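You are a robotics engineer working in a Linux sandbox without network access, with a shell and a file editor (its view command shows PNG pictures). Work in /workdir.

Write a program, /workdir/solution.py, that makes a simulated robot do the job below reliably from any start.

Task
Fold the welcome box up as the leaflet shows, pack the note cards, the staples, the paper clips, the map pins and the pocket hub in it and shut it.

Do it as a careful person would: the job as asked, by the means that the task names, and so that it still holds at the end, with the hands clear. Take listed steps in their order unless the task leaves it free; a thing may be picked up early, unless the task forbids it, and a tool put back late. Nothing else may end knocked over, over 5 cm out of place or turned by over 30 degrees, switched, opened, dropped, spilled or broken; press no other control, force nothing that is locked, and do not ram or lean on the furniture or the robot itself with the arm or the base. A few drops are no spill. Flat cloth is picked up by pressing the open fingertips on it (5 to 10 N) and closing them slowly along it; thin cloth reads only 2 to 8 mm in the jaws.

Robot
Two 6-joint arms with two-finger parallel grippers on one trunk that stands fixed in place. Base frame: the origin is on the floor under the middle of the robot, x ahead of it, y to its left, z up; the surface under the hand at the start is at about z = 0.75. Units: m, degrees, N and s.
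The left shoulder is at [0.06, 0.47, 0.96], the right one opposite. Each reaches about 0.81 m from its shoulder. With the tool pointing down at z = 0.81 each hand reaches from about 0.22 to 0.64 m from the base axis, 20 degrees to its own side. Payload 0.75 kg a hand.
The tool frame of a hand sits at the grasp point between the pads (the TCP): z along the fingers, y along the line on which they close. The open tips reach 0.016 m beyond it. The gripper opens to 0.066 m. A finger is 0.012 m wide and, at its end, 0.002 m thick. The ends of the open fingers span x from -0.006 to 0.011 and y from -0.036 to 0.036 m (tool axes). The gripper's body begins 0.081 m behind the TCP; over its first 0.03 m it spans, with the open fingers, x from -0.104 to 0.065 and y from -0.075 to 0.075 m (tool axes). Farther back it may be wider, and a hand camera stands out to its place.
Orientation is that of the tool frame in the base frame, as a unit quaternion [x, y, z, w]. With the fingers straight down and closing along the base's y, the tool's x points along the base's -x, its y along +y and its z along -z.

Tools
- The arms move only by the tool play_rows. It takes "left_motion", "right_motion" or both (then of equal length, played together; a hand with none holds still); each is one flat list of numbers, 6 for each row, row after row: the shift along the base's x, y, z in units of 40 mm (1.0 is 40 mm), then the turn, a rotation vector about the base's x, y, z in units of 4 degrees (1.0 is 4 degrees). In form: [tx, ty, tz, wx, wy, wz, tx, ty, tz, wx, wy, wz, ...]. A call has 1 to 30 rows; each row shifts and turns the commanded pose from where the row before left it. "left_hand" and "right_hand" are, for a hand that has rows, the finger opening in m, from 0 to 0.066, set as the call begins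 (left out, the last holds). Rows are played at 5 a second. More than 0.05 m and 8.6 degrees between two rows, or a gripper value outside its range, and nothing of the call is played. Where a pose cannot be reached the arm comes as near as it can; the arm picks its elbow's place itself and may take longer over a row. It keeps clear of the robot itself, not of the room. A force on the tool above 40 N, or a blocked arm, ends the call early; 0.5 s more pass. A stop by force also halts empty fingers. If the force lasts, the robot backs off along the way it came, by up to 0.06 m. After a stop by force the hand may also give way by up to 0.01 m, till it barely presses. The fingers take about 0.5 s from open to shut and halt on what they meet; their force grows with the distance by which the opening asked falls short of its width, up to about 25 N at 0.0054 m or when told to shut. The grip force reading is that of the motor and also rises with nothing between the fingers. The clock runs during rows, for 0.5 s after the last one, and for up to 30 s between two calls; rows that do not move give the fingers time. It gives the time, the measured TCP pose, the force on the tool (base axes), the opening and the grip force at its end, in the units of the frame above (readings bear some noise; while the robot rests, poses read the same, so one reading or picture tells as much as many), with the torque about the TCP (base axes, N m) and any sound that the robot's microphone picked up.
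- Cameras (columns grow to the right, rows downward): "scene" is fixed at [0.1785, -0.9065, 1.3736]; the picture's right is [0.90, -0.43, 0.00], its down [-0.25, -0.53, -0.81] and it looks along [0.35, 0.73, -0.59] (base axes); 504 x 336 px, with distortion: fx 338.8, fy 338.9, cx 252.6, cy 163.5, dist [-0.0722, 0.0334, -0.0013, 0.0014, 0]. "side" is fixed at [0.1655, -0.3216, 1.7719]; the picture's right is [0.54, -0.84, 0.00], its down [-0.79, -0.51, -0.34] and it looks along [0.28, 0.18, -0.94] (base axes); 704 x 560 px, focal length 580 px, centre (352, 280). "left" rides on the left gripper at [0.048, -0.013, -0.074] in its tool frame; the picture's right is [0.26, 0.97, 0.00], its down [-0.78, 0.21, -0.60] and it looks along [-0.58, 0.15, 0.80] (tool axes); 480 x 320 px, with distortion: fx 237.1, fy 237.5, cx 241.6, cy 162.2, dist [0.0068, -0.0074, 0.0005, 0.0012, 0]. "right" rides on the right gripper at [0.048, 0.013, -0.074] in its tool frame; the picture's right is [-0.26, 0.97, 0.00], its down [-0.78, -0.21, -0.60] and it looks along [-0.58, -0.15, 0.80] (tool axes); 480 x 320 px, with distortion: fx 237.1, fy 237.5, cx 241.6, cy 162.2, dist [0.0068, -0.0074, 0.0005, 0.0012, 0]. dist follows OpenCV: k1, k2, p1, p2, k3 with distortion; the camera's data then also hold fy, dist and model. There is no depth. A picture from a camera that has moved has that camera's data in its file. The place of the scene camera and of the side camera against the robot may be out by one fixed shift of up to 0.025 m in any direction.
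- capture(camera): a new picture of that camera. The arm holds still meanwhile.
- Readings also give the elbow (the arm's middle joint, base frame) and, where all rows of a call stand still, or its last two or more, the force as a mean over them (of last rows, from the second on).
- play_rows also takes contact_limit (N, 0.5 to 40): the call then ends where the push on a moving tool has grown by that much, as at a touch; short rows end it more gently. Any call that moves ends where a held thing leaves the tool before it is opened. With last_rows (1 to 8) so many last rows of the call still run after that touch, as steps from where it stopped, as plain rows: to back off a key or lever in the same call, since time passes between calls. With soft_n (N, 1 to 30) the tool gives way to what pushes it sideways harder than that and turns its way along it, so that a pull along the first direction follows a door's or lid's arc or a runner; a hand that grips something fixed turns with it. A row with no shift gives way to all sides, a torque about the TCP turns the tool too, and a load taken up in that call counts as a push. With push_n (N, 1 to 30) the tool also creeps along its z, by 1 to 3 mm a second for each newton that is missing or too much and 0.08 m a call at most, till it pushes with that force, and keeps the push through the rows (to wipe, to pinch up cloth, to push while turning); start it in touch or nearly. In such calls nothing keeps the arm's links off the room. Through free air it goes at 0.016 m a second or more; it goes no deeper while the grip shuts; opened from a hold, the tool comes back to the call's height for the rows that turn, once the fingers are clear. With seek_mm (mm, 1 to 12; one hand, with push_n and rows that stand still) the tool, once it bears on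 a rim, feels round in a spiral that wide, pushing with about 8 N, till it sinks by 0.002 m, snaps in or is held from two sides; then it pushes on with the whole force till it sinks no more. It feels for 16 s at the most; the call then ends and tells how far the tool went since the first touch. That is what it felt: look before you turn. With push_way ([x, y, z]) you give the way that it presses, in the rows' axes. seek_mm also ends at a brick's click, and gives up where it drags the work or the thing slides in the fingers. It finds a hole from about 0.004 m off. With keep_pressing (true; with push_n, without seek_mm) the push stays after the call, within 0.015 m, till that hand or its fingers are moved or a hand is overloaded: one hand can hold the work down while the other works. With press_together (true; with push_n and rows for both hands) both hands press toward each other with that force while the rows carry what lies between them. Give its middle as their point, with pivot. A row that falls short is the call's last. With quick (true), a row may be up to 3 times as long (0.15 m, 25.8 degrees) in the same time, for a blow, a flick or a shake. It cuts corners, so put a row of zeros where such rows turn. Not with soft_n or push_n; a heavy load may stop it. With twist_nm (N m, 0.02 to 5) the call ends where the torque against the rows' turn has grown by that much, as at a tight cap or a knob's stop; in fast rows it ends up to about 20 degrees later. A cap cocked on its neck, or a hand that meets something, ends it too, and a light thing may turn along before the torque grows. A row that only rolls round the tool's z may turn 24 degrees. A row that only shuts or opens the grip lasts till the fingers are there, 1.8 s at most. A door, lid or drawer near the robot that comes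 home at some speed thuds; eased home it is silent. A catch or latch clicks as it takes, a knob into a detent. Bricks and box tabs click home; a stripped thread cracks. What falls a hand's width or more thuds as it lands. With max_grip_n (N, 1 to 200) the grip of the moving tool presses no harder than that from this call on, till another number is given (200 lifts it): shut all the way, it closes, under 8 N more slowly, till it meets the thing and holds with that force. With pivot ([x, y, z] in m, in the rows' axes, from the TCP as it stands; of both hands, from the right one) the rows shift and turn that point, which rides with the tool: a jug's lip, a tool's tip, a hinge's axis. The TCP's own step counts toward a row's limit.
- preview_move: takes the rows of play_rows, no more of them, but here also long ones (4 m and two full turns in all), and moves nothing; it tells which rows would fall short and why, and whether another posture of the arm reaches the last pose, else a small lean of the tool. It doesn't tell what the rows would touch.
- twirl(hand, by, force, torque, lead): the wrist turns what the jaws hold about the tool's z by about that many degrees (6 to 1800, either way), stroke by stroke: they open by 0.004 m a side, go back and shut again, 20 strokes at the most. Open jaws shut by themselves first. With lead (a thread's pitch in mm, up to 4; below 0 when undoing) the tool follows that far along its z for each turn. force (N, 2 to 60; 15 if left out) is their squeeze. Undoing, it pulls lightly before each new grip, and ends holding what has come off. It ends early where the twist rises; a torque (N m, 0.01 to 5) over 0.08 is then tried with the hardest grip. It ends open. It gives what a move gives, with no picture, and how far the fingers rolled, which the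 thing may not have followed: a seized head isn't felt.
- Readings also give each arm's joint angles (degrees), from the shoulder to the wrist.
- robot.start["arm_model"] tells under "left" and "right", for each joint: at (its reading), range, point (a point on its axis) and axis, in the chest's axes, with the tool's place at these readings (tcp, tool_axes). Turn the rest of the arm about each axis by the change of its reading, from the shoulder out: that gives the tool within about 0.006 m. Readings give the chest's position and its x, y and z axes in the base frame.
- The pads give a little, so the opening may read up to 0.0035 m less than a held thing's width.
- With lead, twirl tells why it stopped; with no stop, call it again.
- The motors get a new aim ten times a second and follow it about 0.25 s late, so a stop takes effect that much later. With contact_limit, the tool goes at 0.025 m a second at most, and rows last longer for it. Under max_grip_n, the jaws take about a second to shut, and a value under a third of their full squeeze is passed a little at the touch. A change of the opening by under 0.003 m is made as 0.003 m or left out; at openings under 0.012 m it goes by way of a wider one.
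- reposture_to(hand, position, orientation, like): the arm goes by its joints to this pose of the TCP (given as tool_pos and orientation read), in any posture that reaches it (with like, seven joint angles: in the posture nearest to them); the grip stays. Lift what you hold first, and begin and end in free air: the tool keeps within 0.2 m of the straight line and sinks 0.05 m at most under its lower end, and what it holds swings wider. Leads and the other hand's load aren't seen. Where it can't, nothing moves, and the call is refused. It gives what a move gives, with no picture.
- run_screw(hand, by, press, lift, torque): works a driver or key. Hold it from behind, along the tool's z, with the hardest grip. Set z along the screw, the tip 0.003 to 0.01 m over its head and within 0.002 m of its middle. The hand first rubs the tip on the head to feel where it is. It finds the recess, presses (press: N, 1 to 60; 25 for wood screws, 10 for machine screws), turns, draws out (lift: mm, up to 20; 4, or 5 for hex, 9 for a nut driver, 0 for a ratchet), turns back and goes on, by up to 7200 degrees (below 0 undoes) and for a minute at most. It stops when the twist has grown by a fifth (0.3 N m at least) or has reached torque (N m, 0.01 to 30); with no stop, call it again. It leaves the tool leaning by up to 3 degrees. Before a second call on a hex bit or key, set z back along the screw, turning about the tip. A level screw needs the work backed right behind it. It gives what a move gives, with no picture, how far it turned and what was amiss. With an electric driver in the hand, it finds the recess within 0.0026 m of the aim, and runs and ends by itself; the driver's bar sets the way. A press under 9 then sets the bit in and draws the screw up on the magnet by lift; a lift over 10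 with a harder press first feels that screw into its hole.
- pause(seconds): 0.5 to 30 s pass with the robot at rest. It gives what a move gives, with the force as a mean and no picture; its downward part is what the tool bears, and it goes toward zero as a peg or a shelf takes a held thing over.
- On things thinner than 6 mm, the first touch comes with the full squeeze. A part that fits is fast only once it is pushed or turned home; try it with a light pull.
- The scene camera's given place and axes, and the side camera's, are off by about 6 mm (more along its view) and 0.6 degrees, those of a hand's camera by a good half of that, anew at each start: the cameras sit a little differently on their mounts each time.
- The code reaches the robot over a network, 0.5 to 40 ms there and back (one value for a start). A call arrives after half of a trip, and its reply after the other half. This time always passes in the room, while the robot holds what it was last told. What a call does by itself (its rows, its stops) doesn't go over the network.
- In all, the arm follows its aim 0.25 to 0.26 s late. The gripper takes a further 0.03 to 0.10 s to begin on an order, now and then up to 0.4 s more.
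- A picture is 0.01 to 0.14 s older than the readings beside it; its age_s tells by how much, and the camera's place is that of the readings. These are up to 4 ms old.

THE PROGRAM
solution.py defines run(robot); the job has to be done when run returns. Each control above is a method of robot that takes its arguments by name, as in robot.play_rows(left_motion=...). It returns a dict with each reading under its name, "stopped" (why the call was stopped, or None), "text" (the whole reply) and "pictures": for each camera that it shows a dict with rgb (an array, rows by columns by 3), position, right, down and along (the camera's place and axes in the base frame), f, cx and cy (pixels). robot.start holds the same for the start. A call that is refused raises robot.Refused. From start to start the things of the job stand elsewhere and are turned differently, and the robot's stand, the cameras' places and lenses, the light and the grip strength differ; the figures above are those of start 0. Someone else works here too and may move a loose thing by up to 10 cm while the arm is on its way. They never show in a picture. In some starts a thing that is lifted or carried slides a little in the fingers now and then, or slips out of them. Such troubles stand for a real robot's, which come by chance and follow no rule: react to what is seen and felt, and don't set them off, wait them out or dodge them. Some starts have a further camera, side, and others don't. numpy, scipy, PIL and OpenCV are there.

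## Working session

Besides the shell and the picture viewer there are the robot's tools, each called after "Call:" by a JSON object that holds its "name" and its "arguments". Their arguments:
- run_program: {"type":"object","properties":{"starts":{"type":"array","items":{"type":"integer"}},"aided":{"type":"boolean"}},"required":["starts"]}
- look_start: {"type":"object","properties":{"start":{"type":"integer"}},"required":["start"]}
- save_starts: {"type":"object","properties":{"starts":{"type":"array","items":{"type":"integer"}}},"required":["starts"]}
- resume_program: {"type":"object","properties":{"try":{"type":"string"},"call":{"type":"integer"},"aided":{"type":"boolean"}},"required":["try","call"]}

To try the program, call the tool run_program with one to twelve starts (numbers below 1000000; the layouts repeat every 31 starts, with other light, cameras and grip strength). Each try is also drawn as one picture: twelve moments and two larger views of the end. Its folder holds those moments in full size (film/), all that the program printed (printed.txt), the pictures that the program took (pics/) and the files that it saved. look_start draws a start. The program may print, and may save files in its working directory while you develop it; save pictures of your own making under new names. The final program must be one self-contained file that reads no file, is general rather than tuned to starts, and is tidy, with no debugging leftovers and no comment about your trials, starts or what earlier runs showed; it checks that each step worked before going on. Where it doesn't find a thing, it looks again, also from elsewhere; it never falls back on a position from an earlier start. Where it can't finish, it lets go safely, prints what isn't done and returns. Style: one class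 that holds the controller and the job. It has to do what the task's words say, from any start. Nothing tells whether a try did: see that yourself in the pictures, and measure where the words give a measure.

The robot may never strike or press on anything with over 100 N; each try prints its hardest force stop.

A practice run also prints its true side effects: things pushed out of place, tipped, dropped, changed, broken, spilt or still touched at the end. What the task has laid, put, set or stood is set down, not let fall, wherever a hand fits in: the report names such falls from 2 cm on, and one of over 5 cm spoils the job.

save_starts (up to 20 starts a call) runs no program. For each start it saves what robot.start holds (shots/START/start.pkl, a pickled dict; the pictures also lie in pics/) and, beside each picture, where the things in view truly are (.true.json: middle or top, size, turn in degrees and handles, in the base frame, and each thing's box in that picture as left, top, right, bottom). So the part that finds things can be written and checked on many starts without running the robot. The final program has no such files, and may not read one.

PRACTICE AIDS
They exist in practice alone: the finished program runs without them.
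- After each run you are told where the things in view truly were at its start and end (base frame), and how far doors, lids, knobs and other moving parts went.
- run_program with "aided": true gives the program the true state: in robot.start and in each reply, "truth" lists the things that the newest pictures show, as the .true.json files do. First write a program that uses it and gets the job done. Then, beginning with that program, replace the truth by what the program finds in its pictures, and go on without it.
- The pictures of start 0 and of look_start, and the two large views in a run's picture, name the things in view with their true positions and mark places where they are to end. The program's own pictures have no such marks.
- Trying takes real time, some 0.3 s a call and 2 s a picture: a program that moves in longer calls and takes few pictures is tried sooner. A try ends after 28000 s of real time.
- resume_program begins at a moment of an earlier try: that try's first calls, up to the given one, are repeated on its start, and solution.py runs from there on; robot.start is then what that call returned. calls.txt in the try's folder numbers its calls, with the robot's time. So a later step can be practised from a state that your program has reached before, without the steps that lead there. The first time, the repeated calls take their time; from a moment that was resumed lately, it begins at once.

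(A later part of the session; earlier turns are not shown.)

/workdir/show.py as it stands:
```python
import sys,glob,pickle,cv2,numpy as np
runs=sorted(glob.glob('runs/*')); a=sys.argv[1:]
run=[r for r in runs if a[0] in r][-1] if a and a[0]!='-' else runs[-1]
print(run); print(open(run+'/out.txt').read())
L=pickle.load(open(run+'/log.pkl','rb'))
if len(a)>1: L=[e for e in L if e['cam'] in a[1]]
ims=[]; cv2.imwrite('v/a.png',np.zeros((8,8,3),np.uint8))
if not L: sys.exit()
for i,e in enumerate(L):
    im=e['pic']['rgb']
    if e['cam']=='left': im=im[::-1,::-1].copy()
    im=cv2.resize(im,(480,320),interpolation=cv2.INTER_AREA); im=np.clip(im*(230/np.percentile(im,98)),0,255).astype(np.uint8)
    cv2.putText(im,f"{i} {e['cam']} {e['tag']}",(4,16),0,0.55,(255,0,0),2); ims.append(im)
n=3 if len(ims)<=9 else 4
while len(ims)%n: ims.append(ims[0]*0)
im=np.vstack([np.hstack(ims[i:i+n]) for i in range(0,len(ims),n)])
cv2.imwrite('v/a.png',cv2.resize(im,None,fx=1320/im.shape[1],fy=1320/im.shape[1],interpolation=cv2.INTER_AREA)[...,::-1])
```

Call:
{"name": "resume_program", "arguments": {"try": "036_start29", "call": 232, "aided": true}}

```text
start 29: the program ran to its end; ended at 536 s after 12 calls; force stops 1, the hardest at 41 N; side effects: kit box front is still touched; picture: runs/045_start29/film.png
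truly, at the start (base frame, m): welcome box middle [0.407, -0.18, 0.751], turned 160.0 degrees; note cards middle [0.367, 0.118, 0.763], turned 119.0 degrees; welcome box inside top [0.406, -0.181, 0.753], turned 160.0 degrees; staples middle [0.456, 0.13, 0.762], turned -156.0 degrees; paper clips middle [0.426, 0.189, 0.764], turned -151.0 degrees; map pins middle [0.545, 0.169, 0.764], turned -158.0 degrees; pocket hub middle [0.514, 0.229, 0.762], turned -152.0 degrees; welcome box right front ear middle [0.326, -0.036, 0.751], turned to -0.0 degrees (shut 90.0, open 0.0); welcome box right side middle [0.289, -0.137, 0.751], turned to 0.0 degrees (shut 90.0, open 0.0); welcome box right back ear middle [0.253, -0.235, 0.751], turned to 0.0 degrees (shut 90.0, open 0.0); welcome box front wall middle [0.443, -0.08, 0.751], turned to -0.0 degrees (shut 90.0, open 0.0); goods tray middle [0.455, 0.161, 0.754], turned 116.0 degrees; welcome box wall top middle [0.452, -0.055, 0.751], turned to -0.0 degrees (shut 90.0, open 0.0); welcome box inner wall middle [0.462, -0.029, 0.751], turned to -0.0 degrees (shut 90.0, open 0.0); welcome box back wall middle [0.37, -0.279, 0.751], turned to -0.0 degrees (shut 90.0, open 0.0); welcome box right lid wing middle [0.226, -0.337, 0.751], turned to 0.0 degrees (shut 90.0, open 0.0)
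truly, at the end (base frame, m): welcome box middle [0.379, -0.32, 0.752], turned 176.0 degrees; note cards middle [0.367, 0.118, 0.763], turned 119.0 degrees; welcome box inside top [0.379, -0.322, 0.753], turned 176.0 degrees; staples middle [0.456, 0.13, 0.762], turned -156.0 degrees; paper clips middle [0.426, 0.189, 0.764], turned -151.0 degrees; map pins middle [0.545, 0.169, 0.764], turned -158.0 degrees; pocket hub middle [0.514, 0.229, 0.762], turned -152.0 degrees; welcome box wall top middle [0.388, -0.187, 0.752], turned to 10.5 degrees (shut 90.0, open 0.0); welcome box inner wall middle [0.39, -0.161, 0.757], turned to -1.2 degrees (shut 90.0, open 0.0); welcome box front wall middle [0.386, -0.214, 0.751], turned to -0.0 degrees (shut 90.0, open 0.0); welcome box right front ear middle [0.308, -0.231, 0.779], turned to 78.6 degrees (shut 90.0, open 0.0); welcome box left front ear middle [0.458, -0.246, 0.778], turned to 88.3 degrees (shut 90.0, open 0.0); welcome box right side middle [0.275, -0.313, 0.775], turned to 81.8 degrees (shut 90.0, open 0.0); welcome box left side middle [0.482, -0.327, 0.776], turned to 85.7 degrees (shut 90.0, open 0.0); welcome box right back ear middle [0.296, -0.393, 0.779], turned to 88.6 degrees (shut 90.0, open 0.0); welcome box left back ear middle [0.45, -0.404, 0.777], turned to 88.0 degrees (shut 90.0, open 0.0)
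truly, parts that move: welcome box right front ear turns from 90 (shut) to 0 (open) degrees: -0 at the start, -12.9 to 133.2 on the way, 78.6 at the end; welcome box right side turns from 90 (shut) to 0 (open) degrees: 0 at the start, 0 to 87.5 on the way, 81.8 at the end; welcome box right back ear turns from 90 (shut) to 0 (open) degrees: 0 at the start, 0 to 88.8 on the way, 88.6 at the end; welcome box front wall turns from 90 (shut) to 0 (open) degrees: -0 at the start, -1.3 to 0.5 on the way, -0 at the end; welcome box wall top turns from 90 (shut) to 0 (open) degrees: -0 at the start, -0 to 28.6 on the way, 10.5 at the end; welcome box inner wall turns from 90 (shut) to 0 (open) degrees: -0 at the start, -1.2 to 15 on the way, -1.2 at the end; welcome box back wall turns from 90 (shut) to 0 (open) degrees: -0 at the start, -1.5 to 0.2 on the way, -0 at the end; welcome box right lid wing turns from 90 (shut) to 0 (open) degrees: 0 at the start, 0 to 0 on the way, 0 at the end
```

```bash
cd /workdir && python3 show.py - left,right | tail -n 22
```

```text
239 0 A -11.3 1.5 e 1 1 0 F -7 -8 23 op 63.9 10 box 0.38 -0.317 176  wt=2 iw=2
240 8 A -11.8 1.6 e 1 1 0 F -6 -8 23 op 63.2 10 box 0.38 -0.318 176  wt=7 iw=7
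241 16 A -11.3 2.1 e 2 2 1 F -8 -8 23 op 62.6 9 box 0.379 -0.318 176  wt=12 iw=12
242 24 A -11.8 2.2 e 2 2 0 F -6 -7 23 op 61.5 9 box 0.379 -0.318 176  wt=19 iw=15
243 32 A -12.0 2.4 e 2 2 0 F -6 -8 22 op 60.2 8 box 0.379 -0.318 176  wt=29
244 STOP stopped in row 7 (right hand): the force on the tool passed its limit at 41 N (the readings are from after the stop); the commanded pose is now the measured one
244 NOTE stopped in row 7 (right hand) : the force on the tool passed its limit at 41 N (the readings are from after the stop); the commanded pose is now the measured one
on.py", line 720, in run
    try: job(d)
         ~~~^^^
  File "solution.py", line 739, in job
    d.move(hand, *[d.stance(way, pin, span, t) for t in tilts], spin=5); nt(tilts[-1])
    ~~~~~~^^^^^^^^^^^^^^^^^^^^^^^^^^^^^^^^^^^^^^^^^^^^^^^^^^^^^^^^^^^^^
  File "solution.py", line 354, in move
    self.play(hand, path, **options)
    ~~~~~~~~~^^^^^^^^^^^^^^^^^^^^^^^
  File "solution.py", line 347, in play
    raise Trouble(f"the {hand} arm stopped: {reply['stopped'] or 'a row fell short'}")
<run_path>.Trouble: the right arm stopped: stopped in row 7 (right hand): the force on the tool passed its limit at 41 N (the readings are from after the stop); the commanded pose is now the measured one

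real 34 calls 244
```

```bash
cd /workdir && ls && cat mk && wc -l p/*.py src/*.py
```

```text
__pycache__
mk
p
pics
runs
shots
show.py
solution.py
src
start0
t1.py
t2.py
t3.py
t4.py
t5.py
t6.py
t7.py
v
#!/bin/sh
cd /workdir; cat p/[0-9]*.py p/dev.py p/x.py > solution.py; python3 -m py_compile solution.py
  251 p/1geom.py
  180 p/2arm.py
    0 p/3see.py
  235 p/4job.py
   57 p/dev.py
   20 p/x.py
  119 src/ctl.py
   51 src/dev.py
   24 src/e1.py
   28 src/e2.py
   21 src/e3.py
   17 src/e4.py
   98 src/flat.py
   55 src/kin.py
 1156 total
```

```bash
cd /workdir && cat p/1geom.py p/2arm.py
```

```text
"""Folds a roll-end mailer box, packs five goods into it and shuts it."""
import re
from functools import lru_cache
from types import SimpleNamespace as Rec

import cv2
import numpy as np
from scipy.ndimage import gaussian_filter1d
from scipy.optimize import least_squares
from scipy.spatial.distance import cdist
from scipy.spatial.transform import Rotation

rad, deg, norm = np.radians, np.degrees, np.linalg.norm
TABLE = 0.75
TRAY = np.array([0.085, 0.15, 0.008])                     # half width, half length, height
OTHER = {"left": "right", "right": "left"}

# The arms: shoulders, joint signs, limits and axes, link masses (link, kg, centre).
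SHOULDER = {"left": np.array([0.06, 0.47, 0.96]), "right": np.array([0.06, -0.47, 0.96])}
JOINT_SIGN = {"left": np.array([-1.0, 1, 1, -1, 1, -1]), "right": np.ones(6)}
JOINT_LOW = rad([-175, -104, 2, -175, -105, -175])
JOINT_HIGH = rad([175, 70, 178, 175, 126, 175])
JOINT_AXIS = (2, 1, 1, 2, 1, 2)
MASSES = ((1, 0.79, (0.02, 0, 0.22)), (2, 0.32, (0, 0, 0.105)), (3, 0.41, (0, 0, 0.05)),
          (4, 0.12, (0, 0, 0.047)), (5, 0.6, (-0.012, 0, -0.11)))
GIVE = np.array([0.9, 0.16, 0.2, 0.8, 0.4, 5])            # degrees per N m
STICK = np.array([0.25, 0.1, 0.22, 0.1, 0.13, 0.25])      # degrees lost to friction
STICK_LOAD = np.array([0, 0.095, 0.07, 0, 0, 0])          # more of them per N m
TIP, WIDE = 0.016, 0.066                                  # fingertip beyond the TCP; full opening

# The blank, lying flat: origin under the middle of its floor, y toward the lid.
BOARD = 0.0028


def both_sides(half):
    return half + [(-x, y) for x, y in half[::-1]]


def blank_panels():
    """Each panel's parent, a point of its crease, its way out from there, and its outline."""
    panels = {
        "floor": (None, (0, 0), (1, 0), both_sides([(0.1015, -0.0816), (0.1015, 0.0816)])),
        "front wall": ("floor", (0, -0.0816), (0, -1), both_sides([(0.1023, -0.1295), (0.1023, -0.0816)])),
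        "wall top": ("front wall", (0, -0.1295), (0, -1), both_sides([(0.099, -0.1364), (0.099, -0.1295)])),
        "inner wall": ("wall top", (0, -0.1364), (0, -1), both_sides([(0.0954, -0.1835), (0.099, -0.1364)])),
        "back wall": ("floor", (0, 0.0816), (0, 1), both_sides([(0.101, 0.0816), (0.101, 0.1291)])),
        "lid": ("back wall", (0, 0.1291), (0, 1), both_sides([(0.0968, 0.1291), (0.0968, 0.2823)])),
        "lid flap": ("lid", (0, 0.2823), (0, 1), both_sides([(0.0922, 0.2823), (0.08, 0.321)])),
    }
    paired = {
        "side": ("floor", (0.1015, 0), (1, 0),
                 [(0.1015, -0.0782), (0.149, -0.0782), (0.149, 0.0782), (0.1015, 0.0782)]),
        "front ear": ("side", (0.126, -0.0782), (0, -1),
                      [(0.1045, -0.1395), (0.1374, -0.1395), (0.1475, -0.1187), (0.1475, -0.0782),
                       (0.1045, -0.0782)]),
        "back ear": ("side", (0.126, 0.0782), (0, 1),
                     [(0.1045, 0.0782), (0.1475, 0.0782), (0.1475, 0.113), (0.137, 0.132), (0.1045, 0.132)]),
        "lid wing": ("lid", (0.0968, 0.219), (1, 0),
                     [(0.0968, 0.135), (0.1087, 0.139), (0.121, 0.1494), (0.131, 0.1643), (0.137, 0.1785),
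                      (0.137, 0.259), (0.0968, 0.2745)]),
    }
    for side, s in (("right ", 1), ("left ", -1)):
        for name, (parent, at, out, outline) in paired.items():
            panels[side + name] = (side + parent if parent == "side" else parent, (s * at[0], at[1]),
                                   (s * out[0], out[1]), [(s * x, y) for x, y in outline[::s]])
    return {name: Rec(parent=parent, outline=np.array(outline),
                      extent=((*np.min(outline, 0), 0), (*np.max(outline, 0), BOARD)),
                      crease=pose([*at, BOARD / 2], rot_z(np.arctan2(out[1], out[0]))))
            for name, (parent, at, out, outline) in panels.items()}


def rot_x(a):
    c, s = np.cos(a), np.sin(a)
    return np.array([[1, 0, 0], [0, c, -s], [0, s, c]])


def rot_y(a):
    c, s = np.cos(a), np.sin(a)
    return np.array([[c, 0, s], [0, 1, 0], [-s, 0, c]])


def rot_z(a):
    c, s = np.cos(a), np.sin(a)
    return np.array([[c, -s, 0], [s, c, 0], [0, 0, 1]])


def rot_vector(R):
    return cv2.Rodrigues(np.array(R, float))[0].ravel()


def rot_matrix(v):
    return cv2.Rodrigues(np.array(v, float))[0]


def pose(p=(0, 0, 0), R=np.eye(3)):
    T = np.eye(4)
    T[:3, :3], T[:3, 3] = R, p
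    return T


def inverse(T):
    return pose(-T[:3, :3].T @ T[:3, 3], T[:3, :3].T)


def apply(T, points):
    return np.asarray(points, float) @ T[:3, :3].T + T[:3, 3]


def unit(v):
    return np.asarray(v, float) / norm(v)


def wrap(a):
    return (a + np.pi) % (2 * np.pi) - np.pi


def heading(T):
    return np.arctan2(T[1, 0], T[0, 0])


def axes(z, y):
    """The orientation with this z axis and its y axis nearest to the given one."""
    z = unit(z)
    y = unit(np.asarray(y, float) - z * np.dot(y, z))
    return np.c_[np.cross(y, z), y, z]


def blend(A, B, s):
    turn = rot_matrix(rot_vector(B[:3, :3] @ A[:3, :3].T) * s)
    return pose(A[:3, 3] + (B[:3, 3] - A[:3, 3]) * s, turn @ A[:3, :3])


def in_rows(start, path, speed, spin):
    """The poses, five a second, that follow a path at these speeds (m/s, degrees/s)."""
    rows = []
    for goal in path:
        seconds = max(norm(goal[:3, 3] - start[:3, 3]) / speed,
                      deg(norm(rot_vector(goal[:3, :3] @ start[:3, :3].T))) / spin)
        n = max(1, int(np.ceil(5 * seconds)))
        rows += [blend(start, goal, (i + 1) / n) for i in range(n)]
        start = goal
    return rows


def tip_at(frame, point, R, tool_point=(0, 0, TIP)):
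    """The tool pose that puts a point of the tool on a point of the frame, turned by R in that frame."""
    return frame @ pose(np.asarray(point, float) - R @ np.asarray(tool_point, float), R)


def link_frames(hand, q):
    frames = [pose(SHOULDER[hand], rot_z(q[0]))]
    for p, R in (((0, 0, 0), rot_y(q[1])), ((0.05955, 0, 0.3), rot_y(q[2])), ((0, 0, 0.2), rot_z(q[3])),
                 ((0, 0, 0.1), rot_y(q[4])), ((0, 0, 0.1998), rot_z(q[5]))):
        frames.append(frames[-1] @ pose(p, R))
    return frames


def forward(hand, q):
    return link_frames(hand, q)[-1]


def joints_for(hand, T, near=None):
    """The joint angles of a tool pose, or None where it is too far."""
    wrist = T[:3, 3] - 0.1998 * T[:3, 2] - SHOULDER[hand]
    upper, fore, crook = np.hypot(0.05955, 0.3), 0.3, np.arctan2(0.05955, 0.3)
    c = (wrist @ wrist - upper ** 2 - fore ** 2) / (2 * upper * fore)
    if abs(c) > 0.985:
        return None
    bend = np.arccos(c)
    q1 = np.arctan2(wrist[1], wrist[0])
    q2 = np.arctan2(norm(wrist[:2]), wrist[2]) - np.arctan2(fore * np.sin(bend), upper + fore * c) - crook
    M = (rot_z(q1) @ rot_y(q2 + bend + crook)).T @ T[:3, :3]
    q = np.array([q1, q2, bend + crook, np.arctan2(M[1, 2], M[0, 2]), np.arccos(np.clip(M[2, 2], -1, 1)),
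                  np.arctan2(M[2, 1], -M[2, 0])])
    if near is None:
        return q if abs(q[3]) < rad(110) else wrap(q + [0, 0, 0, np.pi, -2 * q[4], np.pi])
    both = (q, q + [0, 0, 0, np.pi, -2 * q[4], np.pi])
    return min((near + wrap(x - near) for x in both), key=lambda x: np.abs(x - near).sum())


def joint_room(q):
    return -99 if q is None else deg(min((q - JOINT_LOW).min(), (JOINT_HIGH - q).min()))


def joint_path(hand, poses, q=None):
    """Joint angles along poses, with more rows where the wrist swings; None where the arm can't follow."""
    path = []
    for T in poses:
        goals = [T]
        while goals:
            new = joints_for(hand, goals[-1], q)
            if joint_room(new) < 4 or abs(new[4]) < rad(7) or len(goals) > 4:
                return None
            if q is not None and np.abs(new - q).max() > rad(10):
                goals.append(blend(forward(hand, q), goals[-1], 0.5))
            else:
                q = new
                path.append(q)
                goals.pop()
    return path


def joint_torques(frames, link, point, force):
    """What a force at a point of a link asks of each joint."""
    return np.array([np.cross(point - T[:3, 3], force) @ T[:3, k] if j <= link else 0.0
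                     for j, (T, k) in enumerate(zip(frames, JOINT_AXIS))])


def panel_frames(place, angles):
    """For each panel, what takes its points from the flat blank to the room."""
    frames = {}
    for name, panel in PANELS.items():
        frames[name] = place if panel.parent is None else (
            frames[panel.parent] @ panel.crease @ pose(R=rot_y(-rad(angles[name]))) @ inverse(panel.crease))
    return frames


@lru_cache(None)
def hand_points(opening):
    """Points on the fingers, and points on the rest of the hand, in the tool frame."""
    fingers = [(sx * (0.0055 + 0.33 * min(d, 0.068)), sy * (opening / 2 + y), TIP - d)
               for d in (0, 0.012, 0.024, 0.036, 0.05, 0.07, 0.09) for sx in (-1, 0, 1) for sy in (-1, 1)
               for y in (0.1 * d, min(0.0017 + 0.45 * d, 0.017 + 0.14 * d))]
    half = max(0.056, opening / 2 + 0.042)
    body = [(x, y, z) for x in (-0.024, 0.028) for y in np.linspace(-half, half, 7) for z in (-0.075, -0.11)]
    body += [(x, y, z) for y in (-0.025, 0.025) for x, z in (
        (0.065, -0.078), (0.06, -0.105), (-0.07, -0.1), (-0.095, -0.09), (-0.115, -0.085), (-0.125, -0.12),
        (-0.095, -0.15), (-0.06, -0.17), (0.035, -0.14), (0.035, -0.17), (0.03, -0.21), (-0.03, -0.21))]
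    return np.array(fingers), np.array(body)


def arm_points(hand, q, opening):
    """Points on the fingers, and points on the rest of the hand and the forearm, in the room."""
    frames = link_frames(hand, q)
    fingers, body = (apply(frames[5], points) for points in hand_points(round(opening, 3)))
    forearm = [(x, y, z) for z in (0, 0.06, 0.12, 0.18, 0.24, 0.29) for x, y in ((0.03, 0), (-0.02, 0.04), (-0.02, -0.04))]
    return fingers, np.vstack([body, apply(frames[2], forearm)])


def outside(points, low, high):
    """How far points lie outside a box with these corners; below zero inside it."""
    over = np.maximum(np.asarray(low) - points, points - np.asarray(high))
    return norm(np.maximum(over, 0), axis=-1) + np.minimum(over.max(-1), 0)


class Trouble(Exception):
    """A step can't be done or didn't work."""


PANELS = blank_panels()
DOWN = axes((0, 0, -1), (0, 1, 0))


class BoxPacker:
    """Drives both arms, keeps a model of the box and the goods up to date, and does the job."""

    def __init__(self, robot):
        self.robot = robot
        self.reading = robot.start
        self.arm = {hand: Rec(offset=np.zeros(6), slack=np.zeros(6), force=np.zeros(3), opening=WIDE,
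                              command=None, q=None) for hand in SHOULDER}
        self.place = None
        self.angle = {name: 0.0 for name in PANELS}
        self.keep = 0.59
        self.tray = None
        self.far_limit = ([0], [0.6])

    # ------------------------------------------------------------------ the arms

    def call(self, control, **arguments):
        reply = getattr(self.robot, control)(**arguments)
        if "left_tool_pos" in reply:
            self.reading = reply
        return reply

    def read_pose(self, hand):
        return pose(self.reading[hand + "_tool_pos"],
                    Rotation.from_quat(self.reading[hand + "_orientation"]).as_matrix())

    def read_joints(self, hand):
        return rad(np.array(self.reading[hand + "_joint angles"])[[0, 1, 3, 4, 5, 6]]) * JOINT_SIGN[hand]

    def tool(self, hand):
        """Where the tool is, with the joints' zero errors taken out."""
        q = self.read_joints(hand)
        return forward(hand, q + self.arm[hand].offset) @ inverse(forward(hand, q)) @ self.read_pose(hand)

    def aim(self, hand):
        return forward(hand, self.arm[hand].q)

    def opening(self, hand):
        return self.reading[hand + "_opening"]

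    def reposture(self, hand, q):
        """Goes by the joints; this also makes the commanded pose known, from which rows count."""
        arm = self.arm[hand]
        T = forward(hand, q - arm.offset)
        reply = self.call("reposture_to", hand=hand, position=T[:3, 3].tolist(),
                          orientation=Rotation.from_matrix(T[:3, :3]).as_quat().tolist(),
                          like=np.insert(deg((q - arm.offset) * JOINT_SIGN[hand]), 2, 0).tolist())
        if reply["stopped"]:
            self.settle(hand)
            raise Trouble(f"the {hand} arm stopped: {reply['stopped']}")
        arm.command, arm.q, arm.force = T, q, np.zeros(3)

    def settle(self, hand):
        """After a stop the command is where the arm has got to."""
        arm = self.arm[hand]
        arm.command, arm.q = self.read_pose(hand), self.read_joints(hand) + arm.offset

    def sync(self, hand):
        q = self.read_joints(hand) + self.arm[hand].offset
        self.reposture(hand, q - rad([0, 1.5, 0, 0, 0, 0]))

    def play(self, hand, path, opening=None, force=None, **options):
        """Plays joint angles as rows, allowing for sag and friction; force is what the fingertips are to exert."""
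        arm = self.arm[hand]
        before = arm.force
        if force is not None:
            arm.force = np.array(force, float)
        if opening is not None:
            options[hand + "_hand"] = arm.opening = float(np.clip(opening, 0, WIDE))
        rows, source = [], []
        for i, q in enumerate(path):
            frames = link_frames(hand, q)
            weight = sum(joint_torques(frames, link, apply(frames[link], centre), (0, 0, -9.81 * mass))
                         for link, mass, centre in MASSES)
            push = joint_torques(frames, 5, apply(frames[5], (0, 0, TIP)),
                                 before + (arm.force - before) * min(1, (i + 1) / min(3, len(path))))
            arm.slack = np.clip(arm.slack + (q - arm.q) / rad(0.15), -1, 1)
            lead = (STICK + STICK_LOAD * abs(weight - push)) * arm.slack + GIVE * (push - weight)
            for goal in in_rows(arm.command, [forward(hand, q - arm.offset + rad(lead))], 0.24, 42):
                rows.append([*(goal[:3, 3] - arm.command[:3, 3]) / 0.04,
                             *deg(rot_vector(goal[:3, :3] @ arm.command[:3, :3].T)) / 4])
                source.append(i)
                arm.q, arm.command = q, goal
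        for first in range(0, len(rows), 30):
            motion = np.ravel(rows[first:first + 30]).tolist()
            reply = self.call("play_rows", **{hand + "_motion": motion}, **options)
            options.pop(hand + "_hand", None)
            if reply["stopped"] or any("out of reach" in key for key in reply):
                self.settle(hand)
                if "left the tool" in str(reply["stopped"]):
                    row = first + int(re.search(r"row (\d+)", reply["stopped"])[1]) - 1
                    return self.play(hand, path[source[row]:], **options)
                arm.force = np.zeros(3)
                raise Trouble(f"the {hand} arm stopped: {reply['stopped'] or 'a row fell short'}")

    def move(self, hand, *poses, speed=0.1, spin=30, **options):
        """Goes straight through the poses."""
        path = joint_path(hand, in_rows(self.aim(hand), poses, speed, spin), self.arm[hand].q)
        if path is None:
            raise Trouble(f"the {hand} arm can't follow its path")
        self.play(hand, path, **options)

    def stay(self, hand, rows=1, **options):
        self.play(hand, [self.arm[hand].q] * rows, **options)

    def wait(self, seconds):
        self.call("pause", seconds=seconds)

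    def room(self, hand, path, opening, others=None, free=False):
        """The least clearance along a path; with free, the fingers are to stay off the box and the table too."""
        parts = [arm_points(hand, q, opening) for q in path[::max(1, len(path) // 10)] + path[-1:]]
        fingers, body = (np.vstack(part) for part in zip(*parts))
        whole = np.vstack([fingers, body])
        loose = whole if free else body
        gaps = [np.maximum(whole[:, 0] - 0.198, whole[:, 2] - 0.865).min(),       # the robot's stand
                (self.far_room(whole) + 0.7 * (whole[:, 2] - TABLE)).min(),
                loose[:, 2].min() - TABLE - 0.004]
        if self.tray is not None:
            gaps.append(outside(apply(inverse(self.tray), whole), -TRAY - (0, 0, 1), TRAY + (0, 0, 0.018)).min() - 0.004)
        if self.place is not None:
            for name, frame in panel_frames(self.place, self.angle).items():
                gaps.append(outside(apply(inverse(frame), loose), *PANELS[name].extent).min() - 0.007)
        if others is None:
            others = self.arm_cloud(OTHER[hand])
        if len(others):
            gaps.append(cdist(whole, others).min() - 0.03)
        return min(gaps)

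    def arm_cloud(self, hand, q=None):
        return np.vstack(arm_points(hand, self.arm[hand].q if q is None else q, self.arm[hand].opening))[::2]

    def far_room(self, points):
        """How far points are from the part of the table that isn't known to be free."""
        return np.interp(points[:, 1], *self.far_limit) - points[:, 0]

    def route(self, hand, goal, height, opening):
        """Joint angles up to a height, over, and down to the goal; None where something is in the way."""
        def raised(T):
            return pose((0, 0, max(0, height - T[2, 3]))) @ T

        start = self.aim(hand)
        up = joint_path(hand, in_rows(start, [raised(start)], 0.15, 30), self.arm[hand].q) or [self.arm[hand].q]
        down = joint_path(hand, [goal] + in_rows(goal, [goal, raised(goal)], 0.12, 30)) or joint_path(hand, [goal])
        if down is None:
            return None
        change = down[-1] - up[-1]
        n = 1 + int(max(deg(np.abs(change[[0, 3, 4, 5]]).sum() + abs(change[1] + change[2])) / 7.5,
                        deg(np.abs(change[:3]).max()) / 3.5))
        over = [up[-1] + change * i / n for i in range(n + 1)]
        if up[-1][4] * down[-1][4] > 0:
            lifted = [joints_for(hand, raised(forward(hand, q)), q) for q in over]
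            if all(joint_room(q) > 2 and q[4] * np.sign(up[-1][4]) > rad(7) for q in lifted):
                over = lifted
        least = min(0, self.room(hand, up[-1:], opening, free=True), self.room(hand, down[-1:], opening, free=True))
        return (up, over, down[::-1]) if self.room(hand, over, opening, free=True) >= least - 1e-4 else None

    def travel(self, hand, goal, height=0.84, **options):
        opening = options.get("opening", self.arm[hand].opening)
        for more in (0, 0.04, 0.08, 0.14):
            route = self.route(hand, goal, height + more, opening)
            if route:
                break
        else:
            raise Trouble(f"the {hand} arm finds no way")
        up, over, down = route
        if up[-1][4] * down[0][4] > 0:
            self.play(hand, up + over[1:-1] + down, **options)
        else:                                             # rows can't pass through the straight wrist
            self.play(hand, up, **options)
            self.reposture(hand, down[0])
            self.play(hand, down)

    def press(self, hand, newtons):
        """Bears down with the fingertips, which are in touch, till the arm reads about this force."""
        self.stay(hand, 3, force=(0, 0, -newtons))
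        felt = max(1.0, self.reading[hand + "_ft_force"][2])
        if abs(felt - newtons) > 3:
            self.stay(hand, 2, force=(0, 0, -newtons * np.clip(newtons / felt, 0.7, 1.8)))
```

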